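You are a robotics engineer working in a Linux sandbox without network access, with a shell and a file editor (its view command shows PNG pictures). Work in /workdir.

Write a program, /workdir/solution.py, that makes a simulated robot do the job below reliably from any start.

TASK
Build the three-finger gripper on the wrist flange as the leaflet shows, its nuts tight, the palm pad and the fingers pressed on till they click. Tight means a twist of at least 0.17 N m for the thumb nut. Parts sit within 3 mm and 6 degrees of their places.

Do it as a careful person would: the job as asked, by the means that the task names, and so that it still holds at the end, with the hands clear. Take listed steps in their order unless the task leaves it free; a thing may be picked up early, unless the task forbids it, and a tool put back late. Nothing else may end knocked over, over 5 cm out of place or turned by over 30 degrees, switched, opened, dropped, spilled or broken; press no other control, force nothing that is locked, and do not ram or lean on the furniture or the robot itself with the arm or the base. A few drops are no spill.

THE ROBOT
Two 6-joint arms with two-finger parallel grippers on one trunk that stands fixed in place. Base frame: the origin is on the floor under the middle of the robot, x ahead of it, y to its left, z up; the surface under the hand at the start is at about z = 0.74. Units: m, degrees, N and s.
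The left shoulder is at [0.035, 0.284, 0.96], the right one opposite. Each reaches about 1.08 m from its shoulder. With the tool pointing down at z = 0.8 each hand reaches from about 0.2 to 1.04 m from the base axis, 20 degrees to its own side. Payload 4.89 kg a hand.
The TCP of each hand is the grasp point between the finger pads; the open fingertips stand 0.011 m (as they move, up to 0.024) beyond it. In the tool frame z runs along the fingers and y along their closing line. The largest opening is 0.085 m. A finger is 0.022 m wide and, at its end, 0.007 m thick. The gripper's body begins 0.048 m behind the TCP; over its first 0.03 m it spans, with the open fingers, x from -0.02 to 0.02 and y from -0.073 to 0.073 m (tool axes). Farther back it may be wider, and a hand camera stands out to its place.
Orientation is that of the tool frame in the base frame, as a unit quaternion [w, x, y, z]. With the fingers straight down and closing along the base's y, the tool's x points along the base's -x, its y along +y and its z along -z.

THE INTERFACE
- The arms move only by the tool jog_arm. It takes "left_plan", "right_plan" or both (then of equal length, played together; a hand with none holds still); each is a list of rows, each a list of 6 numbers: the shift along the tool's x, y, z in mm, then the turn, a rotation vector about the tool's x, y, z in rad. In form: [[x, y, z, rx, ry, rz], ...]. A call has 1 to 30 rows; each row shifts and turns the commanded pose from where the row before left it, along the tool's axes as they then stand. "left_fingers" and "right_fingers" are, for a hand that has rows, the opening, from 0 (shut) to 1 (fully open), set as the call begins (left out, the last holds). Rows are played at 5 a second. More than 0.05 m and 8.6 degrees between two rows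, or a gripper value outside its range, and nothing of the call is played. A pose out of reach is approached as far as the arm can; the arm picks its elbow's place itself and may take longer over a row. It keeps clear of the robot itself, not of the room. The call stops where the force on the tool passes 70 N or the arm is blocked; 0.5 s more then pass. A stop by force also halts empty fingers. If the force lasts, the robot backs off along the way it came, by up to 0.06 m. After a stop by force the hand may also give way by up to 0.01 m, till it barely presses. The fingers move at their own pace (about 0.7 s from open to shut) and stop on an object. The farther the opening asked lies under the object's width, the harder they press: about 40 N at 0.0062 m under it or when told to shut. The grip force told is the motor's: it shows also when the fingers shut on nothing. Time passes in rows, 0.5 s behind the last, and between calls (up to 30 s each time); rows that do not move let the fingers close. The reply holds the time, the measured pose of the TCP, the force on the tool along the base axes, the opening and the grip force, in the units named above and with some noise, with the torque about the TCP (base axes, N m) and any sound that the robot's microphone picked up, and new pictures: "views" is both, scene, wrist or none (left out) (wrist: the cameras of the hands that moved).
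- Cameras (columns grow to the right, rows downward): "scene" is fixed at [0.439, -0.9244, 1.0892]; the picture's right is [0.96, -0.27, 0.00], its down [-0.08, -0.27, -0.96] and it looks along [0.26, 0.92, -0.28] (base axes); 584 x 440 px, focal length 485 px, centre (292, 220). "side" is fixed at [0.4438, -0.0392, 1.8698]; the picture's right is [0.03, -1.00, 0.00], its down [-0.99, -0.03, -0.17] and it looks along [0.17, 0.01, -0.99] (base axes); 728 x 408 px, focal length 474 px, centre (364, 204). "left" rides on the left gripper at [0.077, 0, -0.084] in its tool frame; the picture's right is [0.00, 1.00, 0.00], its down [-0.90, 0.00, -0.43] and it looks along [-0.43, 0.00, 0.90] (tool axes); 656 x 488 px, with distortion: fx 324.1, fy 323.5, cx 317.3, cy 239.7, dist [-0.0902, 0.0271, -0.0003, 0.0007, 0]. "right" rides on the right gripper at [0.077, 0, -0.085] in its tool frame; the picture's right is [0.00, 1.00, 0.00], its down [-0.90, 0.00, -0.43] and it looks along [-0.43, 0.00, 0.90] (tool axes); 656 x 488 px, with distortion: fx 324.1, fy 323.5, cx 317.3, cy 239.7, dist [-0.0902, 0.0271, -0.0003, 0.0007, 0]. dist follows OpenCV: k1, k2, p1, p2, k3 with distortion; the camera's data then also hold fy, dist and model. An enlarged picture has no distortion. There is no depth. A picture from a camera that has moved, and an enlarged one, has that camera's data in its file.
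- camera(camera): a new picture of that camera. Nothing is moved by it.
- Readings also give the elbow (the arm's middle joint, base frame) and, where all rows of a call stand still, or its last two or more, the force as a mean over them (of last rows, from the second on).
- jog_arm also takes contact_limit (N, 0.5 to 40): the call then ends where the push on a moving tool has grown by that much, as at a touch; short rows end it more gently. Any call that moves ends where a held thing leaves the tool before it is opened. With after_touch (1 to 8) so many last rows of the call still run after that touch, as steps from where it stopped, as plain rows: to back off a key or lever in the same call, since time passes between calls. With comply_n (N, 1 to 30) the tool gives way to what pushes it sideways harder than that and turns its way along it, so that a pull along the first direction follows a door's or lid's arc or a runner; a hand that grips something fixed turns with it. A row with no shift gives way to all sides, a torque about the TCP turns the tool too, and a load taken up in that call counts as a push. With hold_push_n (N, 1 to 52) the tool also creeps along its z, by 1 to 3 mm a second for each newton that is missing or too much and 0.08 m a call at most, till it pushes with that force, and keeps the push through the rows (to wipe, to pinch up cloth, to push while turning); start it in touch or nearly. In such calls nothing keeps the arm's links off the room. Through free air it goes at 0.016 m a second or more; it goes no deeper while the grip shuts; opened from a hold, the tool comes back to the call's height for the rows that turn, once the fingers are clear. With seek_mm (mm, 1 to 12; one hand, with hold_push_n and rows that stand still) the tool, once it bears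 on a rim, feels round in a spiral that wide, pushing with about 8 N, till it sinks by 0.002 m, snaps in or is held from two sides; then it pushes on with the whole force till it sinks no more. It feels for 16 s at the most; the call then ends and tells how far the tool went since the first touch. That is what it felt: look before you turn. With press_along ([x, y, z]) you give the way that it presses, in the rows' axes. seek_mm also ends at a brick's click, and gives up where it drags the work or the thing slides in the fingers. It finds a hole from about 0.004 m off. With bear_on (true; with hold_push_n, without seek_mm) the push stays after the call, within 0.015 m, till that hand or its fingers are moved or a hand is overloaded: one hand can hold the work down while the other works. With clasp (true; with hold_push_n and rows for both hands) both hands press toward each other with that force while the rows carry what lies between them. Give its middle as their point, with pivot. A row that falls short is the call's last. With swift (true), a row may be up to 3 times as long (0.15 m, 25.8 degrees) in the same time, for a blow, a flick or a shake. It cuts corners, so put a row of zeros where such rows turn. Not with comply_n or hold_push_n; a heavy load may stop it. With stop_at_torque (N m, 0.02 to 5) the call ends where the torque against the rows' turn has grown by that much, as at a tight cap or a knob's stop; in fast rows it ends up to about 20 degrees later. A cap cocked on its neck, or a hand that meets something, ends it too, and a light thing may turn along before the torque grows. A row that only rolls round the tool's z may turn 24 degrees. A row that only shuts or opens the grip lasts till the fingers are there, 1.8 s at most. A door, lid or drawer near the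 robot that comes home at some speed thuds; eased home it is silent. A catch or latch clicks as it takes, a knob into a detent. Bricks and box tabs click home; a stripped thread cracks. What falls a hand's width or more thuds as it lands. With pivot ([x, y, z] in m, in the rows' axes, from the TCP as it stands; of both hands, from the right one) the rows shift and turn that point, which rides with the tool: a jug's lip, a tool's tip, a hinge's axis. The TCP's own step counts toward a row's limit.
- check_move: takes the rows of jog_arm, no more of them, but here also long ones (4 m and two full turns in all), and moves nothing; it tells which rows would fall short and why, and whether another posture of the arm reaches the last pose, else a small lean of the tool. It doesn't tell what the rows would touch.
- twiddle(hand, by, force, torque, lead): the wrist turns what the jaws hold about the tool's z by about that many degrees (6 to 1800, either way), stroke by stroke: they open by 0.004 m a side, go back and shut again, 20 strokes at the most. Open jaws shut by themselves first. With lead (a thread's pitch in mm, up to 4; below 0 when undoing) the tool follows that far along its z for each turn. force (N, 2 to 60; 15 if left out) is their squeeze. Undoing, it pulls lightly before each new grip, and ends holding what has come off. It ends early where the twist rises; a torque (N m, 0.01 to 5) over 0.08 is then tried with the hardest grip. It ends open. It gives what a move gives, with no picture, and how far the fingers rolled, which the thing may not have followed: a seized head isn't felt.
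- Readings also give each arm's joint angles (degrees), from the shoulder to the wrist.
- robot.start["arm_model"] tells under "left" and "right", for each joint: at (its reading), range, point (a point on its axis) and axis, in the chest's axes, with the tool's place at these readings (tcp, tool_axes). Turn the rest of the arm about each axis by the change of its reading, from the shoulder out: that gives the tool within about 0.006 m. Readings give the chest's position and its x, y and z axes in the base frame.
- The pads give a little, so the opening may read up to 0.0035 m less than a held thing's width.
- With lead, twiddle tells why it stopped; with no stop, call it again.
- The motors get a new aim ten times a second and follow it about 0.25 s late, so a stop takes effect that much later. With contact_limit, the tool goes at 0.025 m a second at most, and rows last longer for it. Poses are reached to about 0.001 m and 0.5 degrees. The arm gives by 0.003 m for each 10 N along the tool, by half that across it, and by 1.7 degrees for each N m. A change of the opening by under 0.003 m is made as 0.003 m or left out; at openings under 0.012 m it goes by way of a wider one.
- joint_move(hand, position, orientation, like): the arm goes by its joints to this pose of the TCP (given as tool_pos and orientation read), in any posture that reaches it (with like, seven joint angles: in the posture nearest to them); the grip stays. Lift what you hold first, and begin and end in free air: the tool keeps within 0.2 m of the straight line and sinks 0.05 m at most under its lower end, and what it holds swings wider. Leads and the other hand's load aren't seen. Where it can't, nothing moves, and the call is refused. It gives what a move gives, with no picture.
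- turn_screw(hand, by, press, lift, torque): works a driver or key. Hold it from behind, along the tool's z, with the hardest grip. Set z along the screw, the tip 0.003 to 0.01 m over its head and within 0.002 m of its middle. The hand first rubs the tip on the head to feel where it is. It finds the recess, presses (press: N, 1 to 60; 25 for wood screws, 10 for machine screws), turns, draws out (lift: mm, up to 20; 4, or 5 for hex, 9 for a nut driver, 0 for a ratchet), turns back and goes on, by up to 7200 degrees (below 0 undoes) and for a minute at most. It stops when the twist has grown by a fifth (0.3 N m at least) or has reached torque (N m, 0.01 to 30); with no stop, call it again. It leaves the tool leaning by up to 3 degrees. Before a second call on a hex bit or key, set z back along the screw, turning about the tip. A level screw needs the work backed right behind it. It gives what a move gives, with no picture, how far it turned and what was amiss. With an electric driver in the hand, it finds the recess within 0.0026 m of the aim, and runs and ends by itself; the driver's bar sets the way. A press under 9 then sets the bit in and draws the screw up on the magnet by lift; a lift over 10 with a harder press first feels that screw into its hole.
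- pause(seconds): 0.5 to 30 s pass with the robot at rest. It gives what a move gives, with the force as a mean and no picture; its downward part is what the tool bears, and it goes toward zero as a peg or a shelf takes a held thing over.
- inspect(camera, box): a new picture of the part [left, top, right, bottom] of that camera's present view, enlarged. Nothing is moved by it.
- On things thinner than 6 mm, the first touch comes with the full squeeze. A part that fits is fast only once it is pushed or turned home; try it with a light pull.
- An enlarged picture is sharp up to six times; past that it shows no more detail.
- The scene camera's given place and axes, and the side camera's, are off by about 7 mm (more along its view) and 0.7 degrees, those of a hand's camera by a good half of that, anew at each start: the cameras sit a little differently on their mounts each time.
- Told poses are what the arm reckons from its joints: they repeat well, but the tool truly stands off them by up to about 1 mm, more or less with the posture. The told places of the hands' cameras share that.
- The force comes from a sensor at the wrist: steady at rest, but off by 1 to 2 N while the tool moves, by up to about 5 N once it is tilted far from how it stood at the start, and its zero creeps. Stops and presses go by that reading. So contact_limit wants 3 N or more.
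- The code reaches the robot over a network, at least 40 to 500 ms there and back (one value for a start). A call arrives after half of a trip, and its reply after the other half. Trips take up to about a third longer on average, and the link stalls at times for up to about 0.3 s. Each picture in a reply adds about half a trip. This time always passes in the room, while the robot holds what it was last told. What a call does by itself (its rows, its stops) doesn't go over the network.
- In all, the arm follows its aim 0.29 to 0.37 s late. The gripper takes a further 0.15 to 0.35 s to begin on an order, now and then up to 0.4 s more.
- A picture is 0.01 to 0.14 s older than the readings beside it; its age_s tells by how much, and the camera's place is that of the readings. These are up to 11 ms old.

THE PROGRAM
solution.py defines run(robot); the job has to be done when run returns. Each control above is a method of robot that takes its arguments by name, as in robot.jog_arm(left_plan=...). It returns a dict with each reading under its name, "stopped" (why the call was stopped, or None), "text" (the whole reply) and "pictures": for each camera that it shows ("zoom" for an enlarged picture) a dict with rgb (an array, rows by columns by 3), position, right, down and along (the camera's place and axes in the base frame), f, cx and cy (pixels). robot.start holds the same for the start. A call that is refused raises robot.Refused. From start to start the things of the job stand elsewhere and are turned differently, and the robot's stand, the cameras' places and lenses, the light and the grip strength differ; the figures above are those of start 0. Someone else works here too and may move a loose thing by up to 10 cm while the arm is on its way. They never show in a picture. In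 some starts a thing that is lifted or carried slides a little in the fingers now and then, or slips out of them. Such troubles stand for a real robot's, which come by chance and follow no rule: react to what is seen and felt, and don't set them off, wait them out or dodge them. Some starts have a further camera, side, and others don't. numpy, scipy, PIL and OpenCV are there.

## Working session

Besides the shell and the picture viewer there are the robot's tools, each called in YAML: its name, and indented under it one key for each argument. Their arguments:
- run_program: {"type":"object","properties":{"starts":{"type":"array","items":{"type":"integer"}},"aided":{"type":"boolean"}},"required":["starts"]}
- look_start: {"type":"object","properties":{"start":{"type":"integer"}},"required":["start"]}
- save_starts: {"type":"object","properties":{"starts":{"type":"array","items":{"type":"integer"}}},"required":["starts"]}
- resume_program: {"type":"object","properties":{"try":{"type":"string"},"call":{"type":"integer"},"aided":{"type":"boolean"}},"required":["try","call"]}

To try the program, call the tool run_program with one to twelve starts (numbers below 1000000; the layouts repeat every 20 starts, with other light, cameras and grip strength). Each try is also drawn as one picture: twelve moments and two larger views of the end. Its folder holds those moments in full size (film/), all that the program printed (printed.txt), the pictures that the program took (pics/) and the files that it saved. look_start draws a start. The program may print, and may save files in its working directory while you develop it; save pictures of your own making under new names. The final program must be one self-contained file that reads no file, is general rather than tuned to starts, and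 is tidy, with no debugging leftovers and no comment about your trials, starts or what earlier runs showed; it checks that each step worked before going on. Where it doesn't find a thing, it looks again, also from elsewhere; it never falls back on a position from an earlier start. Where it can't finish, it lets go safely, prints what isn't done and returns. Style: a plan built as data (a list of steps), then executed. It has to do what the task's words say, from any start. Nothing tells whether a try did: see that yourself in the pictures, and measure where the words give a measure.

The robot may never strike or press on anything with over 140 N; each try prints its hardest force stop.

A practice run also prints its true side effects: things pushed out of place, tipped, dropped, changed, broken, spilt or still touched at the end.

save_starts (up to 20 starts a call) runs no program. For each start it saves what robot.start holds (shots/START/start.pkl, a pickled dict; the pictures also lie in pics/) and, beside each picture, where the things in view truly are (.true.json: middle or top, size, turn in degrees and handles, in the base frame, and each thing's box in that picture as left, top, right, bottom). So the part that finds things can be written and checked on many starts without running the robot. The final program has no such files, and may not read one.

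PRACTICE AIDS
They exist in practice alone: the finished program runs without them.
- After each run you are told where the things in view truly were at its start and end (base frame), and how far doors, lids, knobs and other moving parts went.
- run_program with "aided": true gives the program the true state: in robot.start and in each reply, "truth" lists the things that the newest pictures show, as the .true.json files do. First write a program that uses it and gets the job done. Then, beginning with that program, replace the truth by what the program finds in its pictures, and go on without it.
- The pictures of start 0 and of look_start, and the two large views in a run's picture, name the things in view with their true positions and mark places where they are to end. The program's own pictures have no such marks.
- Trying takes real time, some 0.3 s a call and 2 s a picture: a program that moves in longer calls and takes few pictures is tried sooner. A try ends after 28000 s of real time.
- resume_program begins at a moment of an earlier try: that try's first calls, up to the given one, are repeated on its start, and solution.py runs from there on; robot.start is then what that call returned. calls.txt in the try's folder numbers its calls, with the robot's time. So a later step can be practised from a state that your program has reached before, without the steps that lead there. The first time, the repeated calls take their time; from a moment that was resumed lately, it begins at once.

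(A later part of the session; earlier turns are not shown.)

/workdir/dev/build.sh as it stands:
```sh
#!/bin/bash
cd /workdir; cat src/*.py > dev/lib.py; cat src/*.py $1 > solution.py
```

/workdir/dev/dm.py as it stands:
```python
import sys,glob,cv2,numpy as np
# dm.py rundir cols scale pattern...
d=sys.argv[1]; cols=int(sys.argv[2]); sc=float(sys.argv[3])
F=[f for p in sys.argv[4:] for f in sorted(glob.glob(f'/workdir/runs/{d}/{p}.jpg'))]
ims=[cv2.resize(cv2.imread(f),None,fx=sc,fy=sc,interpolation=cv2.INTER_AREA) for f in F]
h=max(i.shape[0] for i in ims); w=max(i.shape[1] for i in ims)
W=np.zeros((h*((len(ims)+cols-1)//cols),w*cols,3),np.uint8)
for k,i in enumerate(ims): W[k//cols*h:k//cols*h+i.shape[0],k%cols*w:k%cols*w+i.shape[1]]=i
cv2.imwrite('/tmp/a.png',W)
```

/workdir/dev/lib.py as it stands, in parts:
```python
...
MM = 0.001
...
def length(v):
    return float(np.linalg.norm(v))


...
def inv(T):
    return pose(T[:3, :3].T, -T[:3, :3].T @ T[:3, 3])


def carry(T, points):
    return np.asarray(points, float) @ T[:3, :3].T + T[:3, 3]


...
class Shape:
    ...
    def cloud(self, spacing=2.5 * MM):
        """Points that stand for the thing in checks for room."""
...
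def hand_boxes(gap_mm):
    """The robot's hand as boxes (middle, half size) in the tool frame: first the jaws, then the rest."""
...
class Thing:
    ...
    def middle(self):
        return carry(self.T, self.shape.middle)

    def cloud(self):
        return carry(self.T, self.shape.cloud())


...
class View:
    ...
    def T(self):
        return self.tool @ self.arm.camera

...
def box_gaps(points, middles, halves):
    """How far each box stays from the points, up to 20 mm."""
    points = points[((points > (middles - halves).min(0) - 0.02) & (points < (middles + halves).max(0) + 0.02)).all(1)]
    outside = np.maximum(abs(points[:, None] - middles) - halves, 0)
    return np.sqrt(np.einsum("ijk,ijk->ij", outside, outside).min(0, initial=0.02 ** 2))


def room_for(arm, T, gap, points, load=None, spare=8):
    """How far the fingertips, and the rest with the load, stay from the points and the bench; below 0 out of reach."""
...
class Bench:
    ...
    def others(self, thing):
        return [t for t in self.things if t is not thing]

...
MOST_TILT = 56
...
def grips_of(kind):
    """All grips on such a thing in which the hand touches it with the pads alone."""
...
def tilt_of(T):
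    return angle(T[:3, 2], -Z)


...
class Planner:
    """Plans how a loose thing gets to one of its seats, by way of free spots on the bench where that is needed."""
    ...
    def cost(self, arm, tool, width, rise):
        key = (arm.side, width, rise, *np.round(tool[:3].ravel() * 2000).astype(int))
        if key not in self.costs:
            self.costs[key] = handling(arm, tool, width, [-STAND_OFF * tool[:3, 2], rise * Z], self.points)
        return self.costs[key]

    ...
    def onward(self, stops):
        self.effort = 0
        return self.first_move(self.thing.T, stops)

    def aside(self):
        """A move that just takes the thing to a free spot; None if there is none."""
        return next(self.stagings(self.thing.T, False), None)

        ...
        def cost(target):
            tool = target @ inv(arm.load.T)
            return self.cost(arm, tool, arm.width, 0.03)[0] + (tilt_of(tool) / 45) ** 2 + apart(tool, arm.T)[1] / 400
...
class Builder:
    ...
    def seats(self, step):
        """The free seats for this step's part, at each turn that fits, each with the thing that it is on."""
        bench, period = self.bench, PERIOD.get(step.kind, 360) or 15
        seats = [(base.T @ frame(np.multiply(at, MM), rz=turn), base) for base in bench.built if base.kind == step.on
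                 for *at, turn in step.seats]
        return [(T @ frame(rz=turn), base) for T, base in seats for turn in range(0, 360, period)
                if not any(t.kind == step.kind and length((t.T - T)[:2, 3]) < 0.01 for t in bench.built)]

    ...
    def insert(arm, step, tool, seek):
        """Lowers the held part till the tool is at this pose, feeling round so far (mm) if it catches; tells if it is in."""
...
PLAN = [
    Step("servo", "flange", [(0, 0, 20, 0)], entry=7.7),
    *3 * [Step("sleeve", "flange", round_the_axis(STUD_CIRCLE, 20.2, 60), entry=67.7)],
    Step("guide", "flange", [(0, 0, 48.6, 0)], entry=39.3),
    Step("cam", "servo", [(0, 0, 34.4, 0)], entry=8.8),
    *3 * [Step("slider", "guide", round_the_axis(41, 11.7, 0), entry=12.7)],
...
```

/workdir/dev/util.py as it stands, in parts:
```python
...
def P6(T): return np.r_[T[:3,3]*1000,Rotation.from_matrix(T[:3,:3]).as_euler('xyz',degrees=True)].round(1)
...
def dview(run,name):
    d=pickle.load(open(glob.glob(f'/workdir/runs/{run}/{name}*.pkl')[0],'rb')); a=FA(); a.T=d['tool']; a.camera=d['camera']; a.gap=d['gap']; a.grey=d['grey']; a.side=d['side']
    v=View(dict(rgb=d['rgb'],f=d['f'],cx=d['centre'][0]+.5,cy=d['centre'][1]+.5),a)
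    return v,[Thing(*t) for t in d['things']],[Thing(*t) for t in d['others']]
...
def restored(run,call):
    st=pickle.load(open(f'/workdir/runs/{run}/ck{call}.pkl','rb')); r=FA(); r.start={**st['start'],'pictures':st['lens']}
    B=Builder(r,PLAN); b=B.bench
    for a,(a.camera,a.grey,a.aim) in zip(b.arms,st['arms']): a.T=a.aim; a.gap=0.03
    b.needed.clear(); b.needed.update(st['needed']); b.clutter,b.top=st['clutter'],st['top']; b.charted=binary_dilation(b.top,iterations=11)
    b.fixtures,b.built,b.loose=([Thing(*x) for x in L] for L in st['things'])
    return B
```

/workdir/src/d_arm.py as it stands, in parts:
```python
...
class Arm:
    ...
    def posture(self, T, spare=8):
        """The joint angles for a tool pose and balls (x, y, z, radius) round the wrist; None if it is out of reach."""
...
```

View /tmp/a.png

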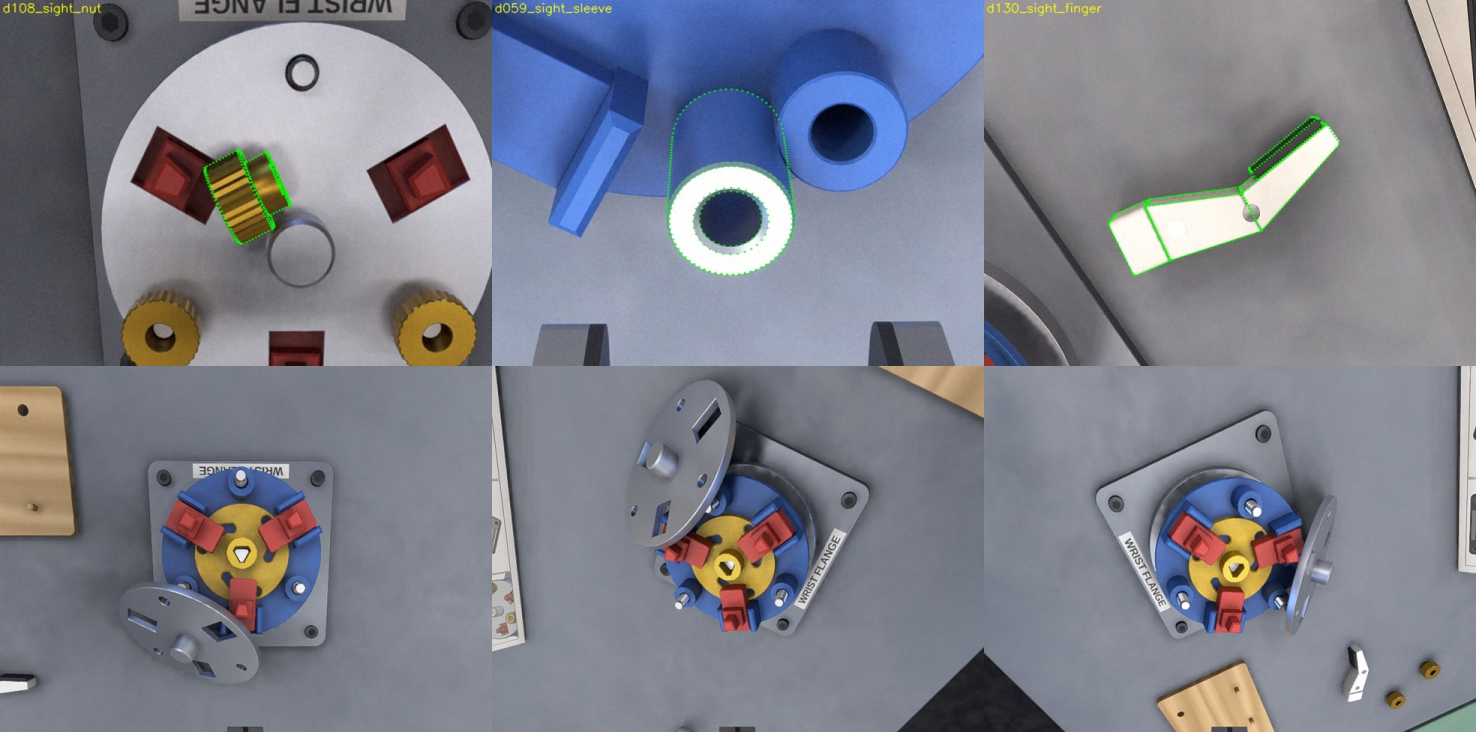

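```bash
cd /workdir && dev/build.sh dev/harness.py; export NOBUILD=1; grep -n "finger" runs/027_start57/log.txt | head -30 | cut -c1-200; python - <<'E'
import sys; sys.path.insert(0,'dev')
from util import *
B=restored('027_start57',607); b=B.bench
for t in b.fixtures+b.loose+b.built[:1]: print(t.kind,P6(t.T),t.middle)
f=b.loose[0]
step=PLAN[-1]; seats=[T for T,_ in B.seats(step)]
p=Planner(b,f,seats,step.entry*MM)
print('spots',p.spots)
for s in range(4):
    t=time.time(); m=p.onward(s); print(s,m and (m.arm.side,tilt_of(f.T@m.grip.T)),p.effort,time.time()-t)
print(p.aside())
rise=b.rise(f)
for g in grips_of('finger'):
    pick=f.T@g.T
    if tilt_of(pick)<MOST_TILT:
        print(round(g.width*1e3),round(tilt_of(pick)),P6(pick)[:3],[ (a.posture(pick) is not None, np.round(np.array(room_for(a,pick,g.width+0.006,p.points))*1e3,1).tolist(), round(p.cost(a,pick,g.width,rise)[0],2)) for a in b.arms])
E
grep -n "doubts\|guide" runs/027_start50/log.txt | cut -c1-200
```

```text
12:[55]    found finger [([0.863, 0.046, 0.751], 0.67), ([0.816, -0.289, 0.751], 0.62), ([0.617, 0.066, 0.751], 0.47), ([0.495, -0.397, 0.75], 0.39)]
17:[59]    sight finger 0.79 flat 0.78 moved -0.1 1.1 1.5 -0.0 -0.4 -0.1 free-flat 0.2 -1.4 -0.1 -0.7 -0.1 0.7
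20:[67]    sight finger 0.84 flat 0.83 moved -0.0 -0.3 -0.1 -1.0 -0.1 -0.3 free-flat -0.2 1.0 -0.1 0.2 0.1 -0.1
22:[74]    sight finger 0.69 flat 0.51 moved -2.0 2.0 0.5 1.7 0.7 6.8 free-flat -1.0 5.4 1.5 8.1 0.2 5.3
23:[74] finger: left builds=False tilt 8/2 w 21 at [0.619 0.066 0.75 ] up 0.11 t 185.4
24:[76]    sight finger 0.39 flat 0.33 moved 1.0 -5.3 2.8 -8.2 -2.2 -5.2 free-flat -0.9 7.9 1.3 10.2 0.1 6.9
25:[76]    sight finger 0.43 flat 0.37 moved -3.1 -5.2 0.2 28.1 10.8 171.4 free-flat -0.2 3.1 -1.0 4.8 -0.1 0.4
27:[76]    searching {'finger': 1} search_changes [0.61853302 0.06611732 0.75025454] cpu 78
28:[84]    found finger []
30:[84]    searching {'finger': 1} search_flange [0.61853302 0.06611732 0.75025454] cpu 149
31:[91]    found finger [([0.619, 0.068, 0.754], 0.62)]
33:[93]    sight finger 0.79 flat 0.57 moved -0.9 0.6 0.3 -1.5 0.8 0.8 free-flat -1.4 -1.2 0.5 1.2 -1.8 22.1
34:[93] finger: right builds=False tilt 22/2 w 21 at [0.62  0.068 0.752] up -0.01 t 291.0
35:[95]    sight finger 0.89 flat 0.36 moved -0.5 0.2 -0.2 1.0 -0.1 0.3 free-flat -2.1 -1.2 0.5 2.6 0.6 22.5
37:[101]    INJECT finger row 0 of 16 [0.598 0.09  0.804]
39:[103]    searching {'finger': 1} search_changes [0.5968 0.0996 0.8132] cpu 261
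40:[111]    found finger [([0.598, 0.072, 0.755], 0.55)]
42:[113]    sight finger 0.78 flat 0.75 moved 4.4 0.6 0.5 0.0 -3.1 -2.4 free-flat -1.5 0.2 0.1 -0.2 1.1 3.6
67:[170]    doubts finger [ 0.816 -0.289  0.75 ] 0.38783828369379
68:[173]    sight finger 0.83 flat 0.82 moved 0.5 -0.0 0.2 0.0 -0.2 -0.0 free-flat -0.2 1.1 -0.1 0.5 0.2 -0.2
170:[381]    twiddled [-0.1  0.2 35.3] fingers rolled: 1040.0 | strokes: 7
171:[382]    twiddled [-0.7  0.2 33.8] fingers rolled: 900.0 | strokes: 6
172:[383]    twiddled [-0.1  0.1 32.5] fingers rolled: 228.0 | strokes: 4 | stopped: the twist at the wrist rose to the torque asked for
205:[457]    twiddled [-0.3 -0.1 33.6] fingers rolled: 1050.0 | strokes: 7
206:[458]    twiddled [-0.4 -0.5 31.2] fingers rolled: 900.0 | strokes: 6
207:[459]    twiddled [-0.5 -0.6 30.2] fingers rolled: 228.0 | strokes: 4 | stopped: the twist at the wrist rose to the torque asked for
226:[501]    twiddled [-0.7 -0.4 35.7] fingers rolled: 1080.0 | strokes: 7
227:[502]    twiddled [-0.4 -0.5 32.7] fingers rolled: 900.0 | strokes: 6
228:[503]    twiddled [ 0.6 -0.  31.7] fingers rolled: 202.0 | strokes: 4 | stopped: the twist at the wrist rose to the torque asked for
244:[529] finger: right builds=False tilt 41/45 w 18 at [0.598 0.072 0.752] up 0.07 t 1723.5
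rack [ 649.7 -194.4  740.    -0.    -0.     0.1] [ 0.65 -0.19  0.75]
leaflet [945.   90.5 740.2  -0.    0.1  -2. ] [1.07 0.09 0.87]
finger [825.5  50.9 751.4 -91.8   0.  -97.1] [0.86 0.05 0.75]
flange [725.6  39.7 740.    0.   -0.   -0.2] [0.73 0.04 0.78]
spots [array([0.68, 0.24, 0.74]), array([0.6 , 0.22, 0.74]), array([0.65, 0.31, 0.74]), array([0.57, 0.3 , 0.74])]
0 None 1 0.23440313339233398
1 None 4 0.017399072647094727
2 None 20 0.9966609477996826
3 None 20 0.13095426559448242
None
21 43 [820.1  52.2 768.8] [(True, [3.7, -42.6], inf), (True, [3.7, -42.6], inf)]
21 43 [818.4  52.6 770.6] [(True, [5.6, -44.1], inf), (True, [5.6, -44.1], inf)]
21 43 [816.7  52.9 772.4] [(True, [7.4, -43.5], inf), (True, [7.4, -43.5], inf)]
21 28 [825.1  51.3 772.5] [(True, [6.1, -28.3], inf), (True, [6.1, -28.3], inf)]
21 28 [824.   51.5 774.7] [(True, [8.3, -26.9], inf), (True, [8.3, -26.9], inf)]
21 28 [822.8  51.7 776.9] [(True, [10.5, -25.3], inf), (True, [10.5, -25.3], inf)]
21 13 [831.   50.2 774.7] [(True, [8.8, -6.1], inf), (True, [8.8, -6.1], inf)]
21 13 [830.4  50.3 777.2] [(True, [11.3, -5.2], inf), (True, [11.3, -5.2], inf)]
21 13 [829.8  50.4 779.6] [(True, [13.7, -4.1], inf), (True, [13.7, -4.1], inf)]
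21 2 [837.2  49.  775.4] [(True, [11.0, 0.0], inf), (True, [11.0, 0.0], inf)]
21 2 [837.2  49.  777.9] [(True, [13.5, 0.0], inf), (True, [13.5, 0.0], inf)]
21 2 [837.3  49.  780.4] [(True, [16.0, 0.0], inf), (True, [16.0, 0.0], inf)]
21 17 [843.3  47.9 774.3] [(False, [-1000.0, -1000.0], inf), (False, [-1000.0, -1000.0], inf)]
21 17 [844.   47.8 776.7] [(False, [-1000.0, -1000.0], inf), (False, [-1000.0, -1000.0], inf)]
21 17 [844.7  47.6 779.1] [(False, [-1000.0, -1000.0], inf), (False, [-1000.0, -1000.0], inf)]
21 32 [849.   46.8 771.7] [(False, [-1000.0, -1000.0], inf), (False, [-1000.0, -1000.0], inf)]
21 32 [850.3  46.6 773.9] [(False, [-1000.0, -1000.0], inf), (False, [-1000.0, -1000.0], inf)]
21 32 [851.6  46.3 776. ] [(False, [-1000.0, -1000.0], inf), (False, [-1000.0, -1000.0], inf)]
21 47 [853.8  45.9 767.7] [(False, [-1000.0, -1000.0], inf), (False, [-1000.0, -1000.0], inf)]
21 47 [855.6  45.6 769.4] [(False, [-1000.0, -1000.0], inf), (False, [-1000.0, -1000.0], inf)]
21 47 [857.4  45.2 771.1] [(False, [-1000.0, -1000.0], inf), (False, [-1000.0, -1000.0], inf)]
21 47 [853.8  45.9 767.7] [(False, [-1000.0, -1000.0], inf), (False, [-1000.0, -1000.0], inf)]
21 47 [855.6  45.6 769.4] [(False, [-1000.0, -1000.0], inf), (False, [-1000.0, -1000.0], inf)]
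21 47 [857.4  45.2 771.1] [(False, [-1000.0, -1000.0], inf), (False, [-1000.0, -1000.0], inf)]
21 32 [849.   46.8 771.7] [(False, [-1000.0, -1000.0], inf), (False, [-1000.0, -1000.0], inf)]
21 32 [850.3  46.6 773.9] [(False, [-1000.0, -1000.0], inf), (False, [-1000.0, -1000.0], inf)]
21 32 [851.6  46.3 776. ] [(False, [-1000.0, -1000.0], inf), (False, [-1000.0, -1000.0], inf)]
21 17 [843.3  47.9 774.3] [(False, [-1000.0, -1000.0], inf), (False, [-1000.0, -1000.0], inf)]
21 17 [844.   47.8 776.7] [(False, [-1000.0, -1000.0], inf), (False, [-1000.0, -1000.0], inf)]
21 17 [844.7  47.6 779.1] [(False, [-1000.0, -1000.0], inf), (False, [-1000.0, -1000.0], inf)]
21 2 [837.2  49.  775.4] [(True, [11.0, 0.0], inf), (False, [-1000.0, -1000.0], inf)]
21 2 [837.2  49.  777.9] [(True, [13.5, 0.0], inf), (False, [-1000.0, -1000.0], inf)]
21 2 [837.3  49.  780.4] [(True, [16.0, 0.0], inf), (False, [-1000.0, -1000.0], inf)]
21 13 [831.   50.2 774.7] [(True, [8.8, -6.1], inf), (False, [-1000.0, -1000.0], inf)]
21 13 [830.4  50.3 777.2] [(True, [11.3, -5.2], inf), (False, [-1000.0, -1000.0], inf)]
21 13 [829.8  50.4 779.6] [(True, [13.7, -4.1], inf), (False, [-1000.0, -1000.0], inf)]
21 28 [825.1  51.3 772.5] [(True, [6.1, -28.3], inf), (False, [-1000.0, -1000.0], inf)]
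21 28 [824.   51.5 774.7] [(True, [8.3, -26.9], inf), (False, [-1000.0, -1000.0], inf)]
21 28 [822.8  51.7 776.9] [(True, [10.5, -25.3], inf), (False, [-1000.0, -1000.0], inf)]
21 43 [820.1  52.2 768.8] [(True, [3.7, -42.6], inf), (False, [-1000.0, -1000.0], inf)]
21 43 [818.4  52.6 770.6] [(True, [5.6, -44.1], inf), (False, [-1000.0, -1000.0], inf)]
21 43 [816.7  52.9 772.4] [(True, [7.4, -43.5], inf), (False, [-1000.0, -1000.0], inf)]
21 43 [821.1  51.5 764.5] [(True, [-0.5, -39.1], inf), (True, [-0.5, -39.1], inf)]
21 43 [819.4  51.8 766.3] [(True, [1.3, -40.8], inf), (True, [1.3, -40.8], inf)]
21 43 [817.7  52.1 768.2] [(True, [3.1, -41.7], inf), (True, [3.1, -41.7], inf)]
21 28 [824.9  50.9 767.3] [(True, [1.0, -31.5], inf), (True, [1.0, -31.5], inf)]
21 28 [823.7  51.1 769.5] [(True, [3.2, -30.7], inf), (True, [3.2, -30.7], inf)]
21 28 [822.6  51.3 771.7] [(True, [5.4, -29.4], inf), (True, [5.4, -29.4], inf)]
21 13 [829.3  50.2 769. ] [(True, [3.1, -10.7], inf), (True, [3.1, -10.7], inf)]
21 13 [828.7  50.3 771.4] [(True, [5.6, -10.0], inf), (True, [5.6, -10.0], inf)]
21 13 [828.2  50.4 773.9] [(True, [8.0, -9.2], inf), (True, [8.0, -9.2], inf)]
21 2 [834.   49.4 769.5] [(True, [5.1, 0.0], inf), (True, [5.1, 0.0], inf)]
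21 2 [834.1  49.4 772. ] [(True, [7.6, 0.0], inf), (True, [7.6, 0.0], inf)]
21 2 [834.1  49.4 774.5] [(True, [10.1, 0.0], inf), (True, [10.1, 0.0], inf)]
21 17 [838.6  48.7 768.7] [(False, [-1000.0, -1000.0], inf), (False, [-1000.0, -1000.0], inf)]
21 17 [839.4  48.6 771.1] [(False, [-1000.0, -1000.0], inf), (False, [-1000.0, -1000.0], inf)]
21 17 [840.1  48.5 773.5] [(False, [-1000.0, -1000.0], inf), (False, [-1000.0, -1000.0], inf)]
21 32 [842.9  48.  766.7] [(False, [-1000.0, -1000.0], inf), (False, [-1000.0, -1000.0], inf)]
21 32 [844.2  47.8 768.8] [(False, [-1000.0, -1000.0], inf), (False, [-1000.0, -1000.0], inf)]
21 32 [845.5  47.6 771. ] [(False, [-1000.0, -1000.0], inf), (False, [-1000.0, -1000.0], inf)]
21 47 [848.4  47.1 765.4] [(False, [-1000.0, -1000.0], inf), (False, [-1000.0, -1000.0], inf)]
21 47 [850.2  46.8 767.1] [(False, [-1000.0, -1000.0], inf), (False, [-1000.0, -1000.0], inf)]
21 47 [848.4  47.1 765.4] [(False, [-1000.0, -1000.0], inf), (False, [-1000.0, -1000.0], inf)]
21 47 [850.2  46.8 767.1] [(False, [-1000.0, -1000.0], inf), (False, [-1000.0, -1000.0], inf)]
21 32 [842.9  48.  766.7] [(False, [-1000.0, -1000.0], inf), (False, [-1000.0, -1000.0], inf)]
21 32 [844.2  47.8 768.8] [(False, [-1000.0, -1000.0], inf), (False, [-1000.0, -1000.0], inf)]
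21 32 [845.5  47.6 771. ] [(False, [-1000.0, -1000.0], inf), (False, [-1000.0, -1000.0], inf)]
21 17 [838.6  48.7 768.7] [(False, [-1000.0, -1000.0], inf), (False, [-1000.0, -1000.0], inf)]
21 17 [839.4  48.6 771.1] [(False, [-1000.0, -1000.0], inf), (False, [-1000.0, -1000.0], inf)]
21 17 [840.1  48.5 773.5] [(False, [-1000.0, -1000.0], inf), (False, [-1000.0, -1000.0], inf)]
21 2 [834.   49.4 769.5] [(True, [5.1, 0.0], inf), (False, [-1000.0, -1000.0], inf)]
21 2 [834.1  49.4 772. ] [(True, [7.6, 0.0], inf), (False, [-1000.0, -1000.0], inf)]
21 2 [834.1  49.4 774.5] [(True, [10.1, 0.0], inf), (False, [-1000.0, -1000.0], inf)]
21 13 [829.3  50.2 769. ] [(True, [3.1, -10.7], inf), (False, [-1000.0, -1000.0], inf)]
21 13 [828.7  50.3 771.4] [(True, [5.6, -10.0], inf), (False, [-1000.0, -1000.0], inf)]
21 13 [828.2  50.4 773.9] [(True, [8.0, -9.2], inf), (False, [-1000.0, -1000.0], inf)]
21 28 [824.9  50.9 767.3] [(True, [1.0, -31.5], inf), (False, [-1000.0, -1000.0], inf)]
21 28 [823.7  51.1 769.5] [(True, [3.2, -30.7], inf), (False, [-1000.0, -1000.0], inf)]
21 28 [822.6  51.3 771.7] [(True, [5.4, -29.4], inf), (False, [-1000.0, -1000.0], inf)]
21 43 [821.1  51.5 764.5] [(True, [-0.5, -39.1], inf), (False, [-1000.0, -1000.0], inf)]
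21 43 [819.4  51.8 766.3] [(True, [1.3, -40.8], inf), (False, [-1000.0, -1000.0], inf)]
21 43 [817.7  52.1 768.2] [(True, [3.1, -41.7], inf), (False, [-1000.0, -1000.0], inf)]
20 43 [844.7  46.3 763.8] [(True, [-1.4, -15.7], inf), (True, [-1.4, -15.7], inf)]
20 43 [843.   46.7 765.6] [(True, [0.5, -17.5], inf), (True, [0.5, -17.5], inf)]
20 43 [841.4  47.2 767.4] [(True, [2.3, -19.2], inf), (True, [2.3, -19.2], inf)]
20 28 [848.4  45.3 766.6] [(True, [0.1, -25.3], inf), (True, [0.1, -25.3], inf)]
20 28 [847.3  45.6 768.8] [(True, [2.3, -25.1], inf), (True, [2.3, -25.1], inf)]
20 28 [846.1  45.9 771. ] [(True, [4.5, -24.9], inf), (True, [4.5, -24.9], inf)]
20 13 [852.8  44.1 768.3] [(True, [2.3, 0.0], inf), (True, [2.3, 0.0], inf)]
20 13 [852.2  44.3 770.7] [(True, [4.7, 0.0], inf), (True, [4.7, 0.0], inf)]
20 13 [851.7  44.4 773.1] [(True, [7.1, 0.0], inf), (True, [7.1, 0.0], inf)]
20 2 [857.4  42.9 768.7] [(False, [-1000.0, -1000.0], inf), (True, [4.3, 0.0], inf)]
20 2 [857.4  42.9 771.2] [(False, [-1000.0, -1000.0], inf), (True, [6.8, 0.0], inf)]
20 2 [857.5  42.9 773.7] [(False, [-1000.0, -1000.0], inf), (True, [9.3, 0.0], inf)]
20 17 [861.9  41.7 768. ] [(False, [-1000.0, -1000.0], inf), (False, [-1000.0, -1000.0], inf)]
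20 17 [862.6  41.5 770.4] [(False, [-1000.0, -1000.0], inf), (False, [-1000.0, -1000.0], inf)]
20 17 [863.3  41.3 772.8] [(False, [-1000.0, -1000.0], inf), (False, [-1000.0, -1000.0], inf)]
20 17 [861.9  41.7 768. ] [(False, [-1000.0, -1000.0], inf), (False, [-1000.0, -1000.0], inf)]
20 17 [862.6  41.5 770.4] [(False, [-1000.0, -1000.0], inf), (False, [-1000.0, -1000.0], inf)]
20 17 [863.3  41.3 772.8] [(False, [-1000.0, -1000.0], inf), (False, [-1000.0, -1000.0], inf)]
20 2 [857.4  42.9 768.7] [(False, [-1000.0, -1000.0], inf), (False, [-1000.0, -1000.0], inf)]
20 2 [857.4  42.9 771.2] [(False, [-1000.0, -1000.0], inf), (False, [-1000.0, -1000.0], inf)]
20 2 [857.5  42.9 773.7] [(False, [-1000.0, -1000.0], inf), (False, [-1000.0, -1000.0], inf)]
20 13 [852.8  44.1 768.3] [(True, [2.3, 0.0], inf), (False, [-1000.0, -1000.0], inf)]
20 13 [852.2  44.3 770.7] [(True, [4.7, 0.0], inf), (False, [-1000.0, -1000.0], inf)]
20 13 [851.7  44.4 773.1] [(True, [7.1, 0.0], inf), (False, [-1000.0, -1000.0], inf)]
20 28 [848.4  45.3 766.6] [(True, [0.1, -25.3], inf), (False, [-1000.0, -1000.0], inf)]
20 28 [847.3  45.6 768.8] [(True, [2.3, -25.1], inf), (False, [-1000.0, -1000.0], inf)]
20 28 [846.1  45.9 771. ] [(True, [4.5, -24.9], inf), (False, [-1000.0, -1000.0], inf)]
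20 43 [844.7  46.3 763.8] [(True, [-1.4, -15.7], inf), (False, [-1000.0, -1000.0], inf)]
20 43 [843.   46.7 765.6] [(True, [0.5, -17.5], inf), (False, [-1000.0, -1000.0], inf)]
20 43 [841.4  47.2 767.4] [(True, [2.3, -19.2], inf), (False, [-1000.0, -1000.0], inf)]
7:[55]    found guide [([0.598, 0.232, 0.753], 0.69)]
18:[61]    sight guide 0.73 flat 0.71 moved 0.2 -0.2 -1.0 0.1 0.0 -0.0 free-flat -0.0 0.0 0.8 -0.0 -0.1 -0.0
28:[80] guide: left builds=False tilt 0/0 w 32 at [0.599 0.231 0.752] up 1.0 t 161.2
29:[83]    sight guide 0.83 flat 0.80 moved 0.2 -0.2 0.0 -0.0 -0.0 -0.1 free-flat -0.1 0.2 0.6 -0.1 0.0 -0.0
105:[254] guide: left builds=False tilt 0/0 w 32 at [0.59  0.28  0.752] up 1.0 t 545.5
106:[256]    sight guide 0.83 flat 0.75 moved 0.3 0.1 0.0 -0.0 -0.0 0.4 free-flat -0.2 0.3 0.9 -0.1 -0.0 -0.0
161:[350] Stopped: the sleeve could not be built in. Not built in: sleeve, guide, cam, slider, slider, slider, cover, nut, nut, nut, pad, finger, finger, finger.
```

```bash
cd /workdir && export NOBUILD=1; grep -h "finger: .*builds" runs/022_start57/log.txt runs/027_start57/log.txt | cut -c1-120; ls runs/027_start57/ck*|tr '\n' ' '; python - <<'E'
import sys; sys.path.insert(0,'dev')
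from util import *
for ck in (74,529,607):
    B=restored('027_start57',ck); b=B.bench
    f=min((t for t in b.loose if t.kind=='finger'),key=lambda t:length(t.middle-[.863,.046,.75]))
    p=Planner(b,f); m=p.aside()
    print(ck, m and (m.arm.side,tilt_of(f.T@m.grip.T),P6(f.T@m.grip.T)))
    if ck==74: continue
    for g in grips_of('finger'):
        pick=f.T@g.T
        if tilt_of(pick)<5 and any(a.posture(pick) is not None for a in b.arms) and g.cost in (0,1):
            mid,half=hand_boxes(round(g.width*1e3+6))
            out=[]
            for name,pts in [('clutter',b.clutter)]+[(t.kind,t.cloud()) for t in b.others(f)]:
                gp=box_gaps(carry(inv(pick),pts),mid,half)
                if gp.min()<0.004: out.append((name,np.flatnonzero(gp<0.004).tolist(),round(gp.min()*1e3,1)))
            print('  ',P6(pick),out)
c=b.clutter; c=c[(c[:,0]>0.8)&(abs(c[:,1]-0.05)<0.15)]; print(len(c),c.min(0),c.max(0))
E
```

```text
[76] finger: left builds=False tilt 8/2 w 21 at [0.618 0.067 0.75 ] up 0.11 t 176.5
[86] finger: left builds=False tilt 22/2 w 21 at [0.621 0.068 0.752] up -0.0 t 242.4
[421] finger: left builds=False tilt 47/45 w 21 at [0.565 0.14  0.75 ] up -0.03 t 949.6
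[439] finger: left builds=True tilt 0/0 w 18 at [0.565 0.19  0.78 ] up 1.0 t 1478.8
[460] finger: right builds=False tilt 47/45 w 21 at [ 0.816 -0.289  0.75 ] up -0.03 t 1447.7
[477] finger: right builds=True tilt 0/0 w 18 at [ 0.82 -0.27  0.78] up 1.0 t 1557.4
[498] finger: right builds=False tilt 13/13 w 20 at [0.865 0.046 0.75 ] up -0.03 t 1599.2
[512] finger: left builds=False tilt 1/2 w 20 at [0.849 0.052 0.749] up -0.0 t 1524.6
[529] finger: left builds=False tilt 47/45 w 21 at [0.68 0.23 0.75] up -0.03 t 1691.0
[544] finger: left builds=True tilt 0/0 w 18 at [0.68 0.23 0.78] up 1.0 t 1719.6
[74] finger: left builds=False tilt 8/2 w 21 at [0.619 0.066 0.75 ] up 0.11 t 185.4
[93] finger: right builds=False tilt 22/2 w 21 at [0.62  0.068 0.752] up -0.01 t 291.0
[529] finger: right builds=False tilt 41/45 w 18 at [0.598 0.072 0.752] up 0.07 t 1723.5
[547] finger: left builds=True tilt 0/0 w 18 at [0.565 0.19  0.78 ] up 1.0 t 1130.4
[569] finger: right builds=False tilt 47/45 w 21 at [ 0.816 -0.289  0.75 ] up -0.03 t 1765.8
[585] finger: right builds=True tilt 0/0 w 18 at [ 0.82 -0.27  0.78] up 1.0 t 1841.0
runs/027_start57/ck132.pkl runs/027_start57/ck152.pkl runs/027_start57/ck197.pkl runs/027_start57/ck231.pkl runs/027_start57/ck268.pkl runs/027_start57/ck287.pkl runs/027_start57/ck306.pkl runs/027_start57/ck325.pkl runs/027_start57/ck346.pkl runs/027_start57/ck365.pkl runs/027_start57/ck387.pkl runs/027_start57/ck463.pkl runs/027_start57/ck507.pkl runs/027_start57/ck529.pkl runs/027_start57/ck569.pkl runs/027_start57/ck607.pkl runs/027_start57/ck74.pkl 74 ('left', 1.8011447455437906, array([ 834. ,   49.4,  769.5, -179.9,   -1.8,  170.9]))
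529 ('left', 1.8011447455437906, array([ 834. ,   49.4,  769.5, -179.9,   -1.8,  170.9]))
   [ 837.2   49.   775.4 -179.9   -1.8  169.4] []
   [837.2  49.  775.4 179.9   1.8 -10.6] []
   [ 834.    49.4  769.5 -179.9   -1.8  170.9] []
   [834.   49.4 769.5 179.9   1.8  -9.1] []
   [ 857.4   42.9  768.7 -179.8   -1.8  164.9] []
607 None
   [ 837.2   49.   775.4 -179.9   -1.8  169.4] [('finger', [14], np.float64(0.0))]
   [837.2  49.  775.4 179.9   1.8 -10.6] [('finger', [15], np.float64(0.0))]
   [ 834.    49.4  769.5 -179.9   -1.8  170.9] [('finger', [14], np.float64(0.0))]
   [834.   49.4 769.5 179.9   1.8  -9.1] [('finger', [15], np.float64(0.0))]
   [ 857.4   42.9  768.7 -179.8   -1.8  164.9] [('finger', [14], np.float64(0.0))]Traceback (most recent call last):
  File "<stdin>", line 18, in <module>
    return umr_minimum(a, axis, None, out, keepdims, initial, where)
ValueError: zero-size array to reduction operation minimum which has no identity
```

```bash
cd /workdir && export NOBUILD=1; python - <<'E'
import sys; sys.path.insert(0,'dev')
from util import *
for f in sorted(glob.glob('runs/027_start50/d0*.pkl'))[-20:-6]:
    n=f.split('/')[-1][:-4]; v,T,O=dview('027_start50',n)
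    print(n,[(t.kind,t.middle.round(3).tolist()) for t in T+O if t.kind=='guide' or t in T])
E
python dev/dm.py 027_start50 4 0.55 'd04[1-8]*'
```

```text
d039_stack_sleeve [('flange', [0.575, 0.09, 0.784]), ('servo', [0.587, 0.09, 0.782]), ('sleeve', [0.527, 0.09, 0.774])]
d040_stack_sleeve [('flange', [0.575, 0.09, 0.784]), ('servo', [0.587, 0.09, 0.782]), ('sleeve', [0.527, 0.09, 0.774])]
d041_built_sleeve [('sleeve', [0.599, 0.131, 0.774])]
d042_sight_guide [('guide', [0.59, 0.28, 0.752])]
d043_load_guide [('guide', [0.449, 0.4, 0.778])]
d044_sight_sleeve [('sleeve', [0.581, 0.334, 0.759]), ('guide', [0.45, 0.4, 0.752])]
d045_sight_sleeve [('sleeve', [0.624, 0.327, 0.749]), ('guide', [0.45, 0.4, 0.752])]
d047_sight_sleeve [('sleeve', [0.4, 0.419, 0.759]), ('guide', [0.45, 0.4, 0.752])]
d048_sight_sleeve [('sleeve', [0.4, 0.419, 0.759]), ('guide', [0.45, 0.4, 0.752])]
d049_load_sleeve [('sleeve', [0.565, 0.3, 0.779]), ('guide', [0.45, 0.4, 0.752])]
d050_sight_sleeve [('sleeve', [0.568, 0.3, 0.754]), ('guide', [0.45, 0.4, 0.752])]
d051_sight_sleeve [('sleeve', [0.565, 0.3, 0.76]), ('guide', [0.45, 0.4, 0.752])]
d052_sight_sleeve [('sleeve', [0.565, 0.3, 0.761]), ('guide', [0.45, 0.4, 0.752])]
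d053_sight_sleeve [('sleeve', [0.565, 0.3, 0.761]), ('guide', [0.45, 0.4, 0.752])]
```

View /tmp/a.png

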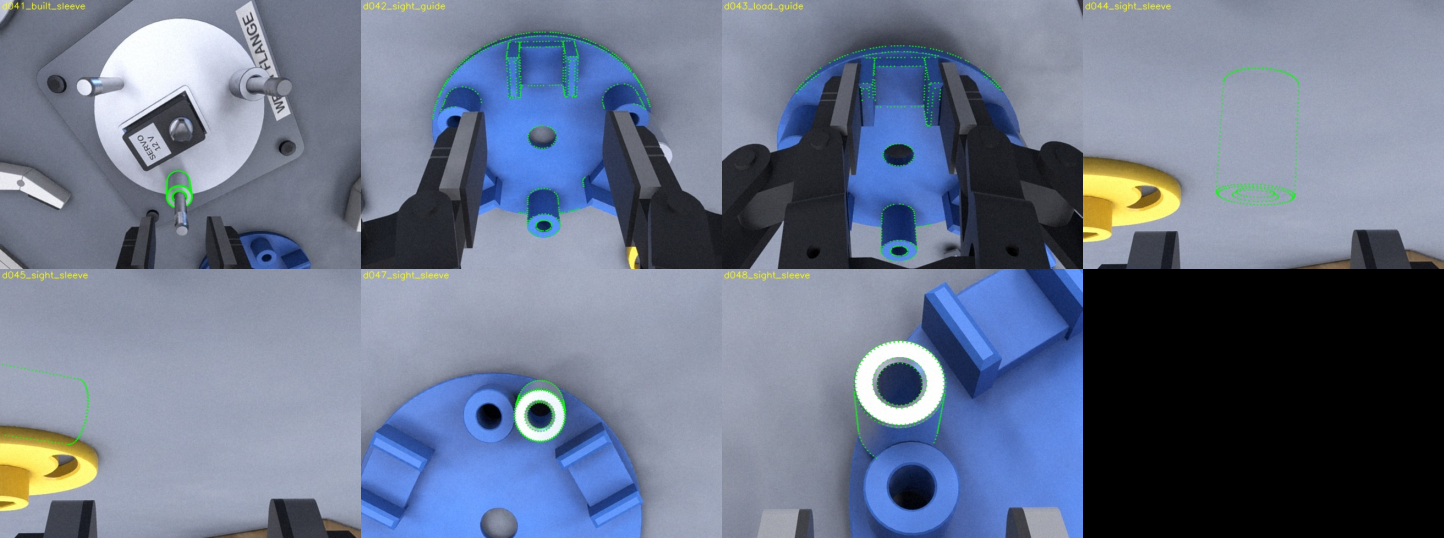

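```bash
cd /workdir && grep -n "gap" src/e_bench.py | sed -n 1,60p | cut -c1-160; grep -n "CROWDED\|gap=" src/*.py | cut -c1-170
```

```text
30:def box_gaps(points, middles, halves):
37:def room_for(arm, T, gap, points, load=None, spare=8):
42:    middles, halves = hand_boxes(round(gap / MM))
44:    gaps = np.minimum(box_gaps(carry(inv(T), points), middles, halves),
48:        sides = box_gaps(carry(inv(at), points), shape.middle[None], np.ptp(shape.corners, axis=0)[None] / 2)
49:        gaps = np.r_[gaps, sides, carry(at, shape.corners)[:, 2].min() - BENCH]
54:    return gaps[JAWS].min(), min(np.delete(gaps, JAWS).min(), wrist)
93:    def route(self, arm, start, goal, gap):
98:            return min(room_for(arm, T, gap, points, arm.load, 4))
130:    def travel(self, arm, goal, gap=None):
136:        self.go(arm, goal, gap)
138:    def go(self, arm, goal, gap=None):
139:        stops = self.route(arm, arm.aim, goal, max(arm.gap, gap or 0))
142:        arm.move(*stops, gap=gap, step=0.03 if arm.load else 0.04)
147:            if not 0 <= min(room_for(arm, arm.T, arm.gap, self.obstacles(), arm.load, 0)) < 3 * MM:
151:                arm.set_jaws(arm.gap + 8 * MM)
166:            if min(room_for(arm, T, arm.gap, points)) > 15 * MM and self.route(arm, arm.aim, T, arm.gap):
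296:            if self.route(earlier.arm, earlier.arm.aim, earlier.tool, earlier.arm.gap):
src/d_arm.py:98:    def play(self, poses, gap=None, **options):
src/d_arm.py:123:    def move(self, *goals, gap=None, step=0.04):
src/e_bench.py:130:    def travel(self, arm, goal, gap=None):
src/e_bench.py:138:    def go(self, arm, goal, gap=None):
src/e_bench.py:142:        arm.move(*stops, gap=gap, step=0.03 if arm.load else 0.04)
src/g_work.py:5:CROWDED = 0.09          # loose things this near the flange's axis are in the way
src/g_work.py:70:        crowding = [t for t in loose if bench.off_axis(t.cloud()) < CROWDED]
src/g_work.py:258:            arm.move(shifted(tool, max(0.015, arm.T[2, 3] - tool[2, 3]) * Z), gap=0)
```

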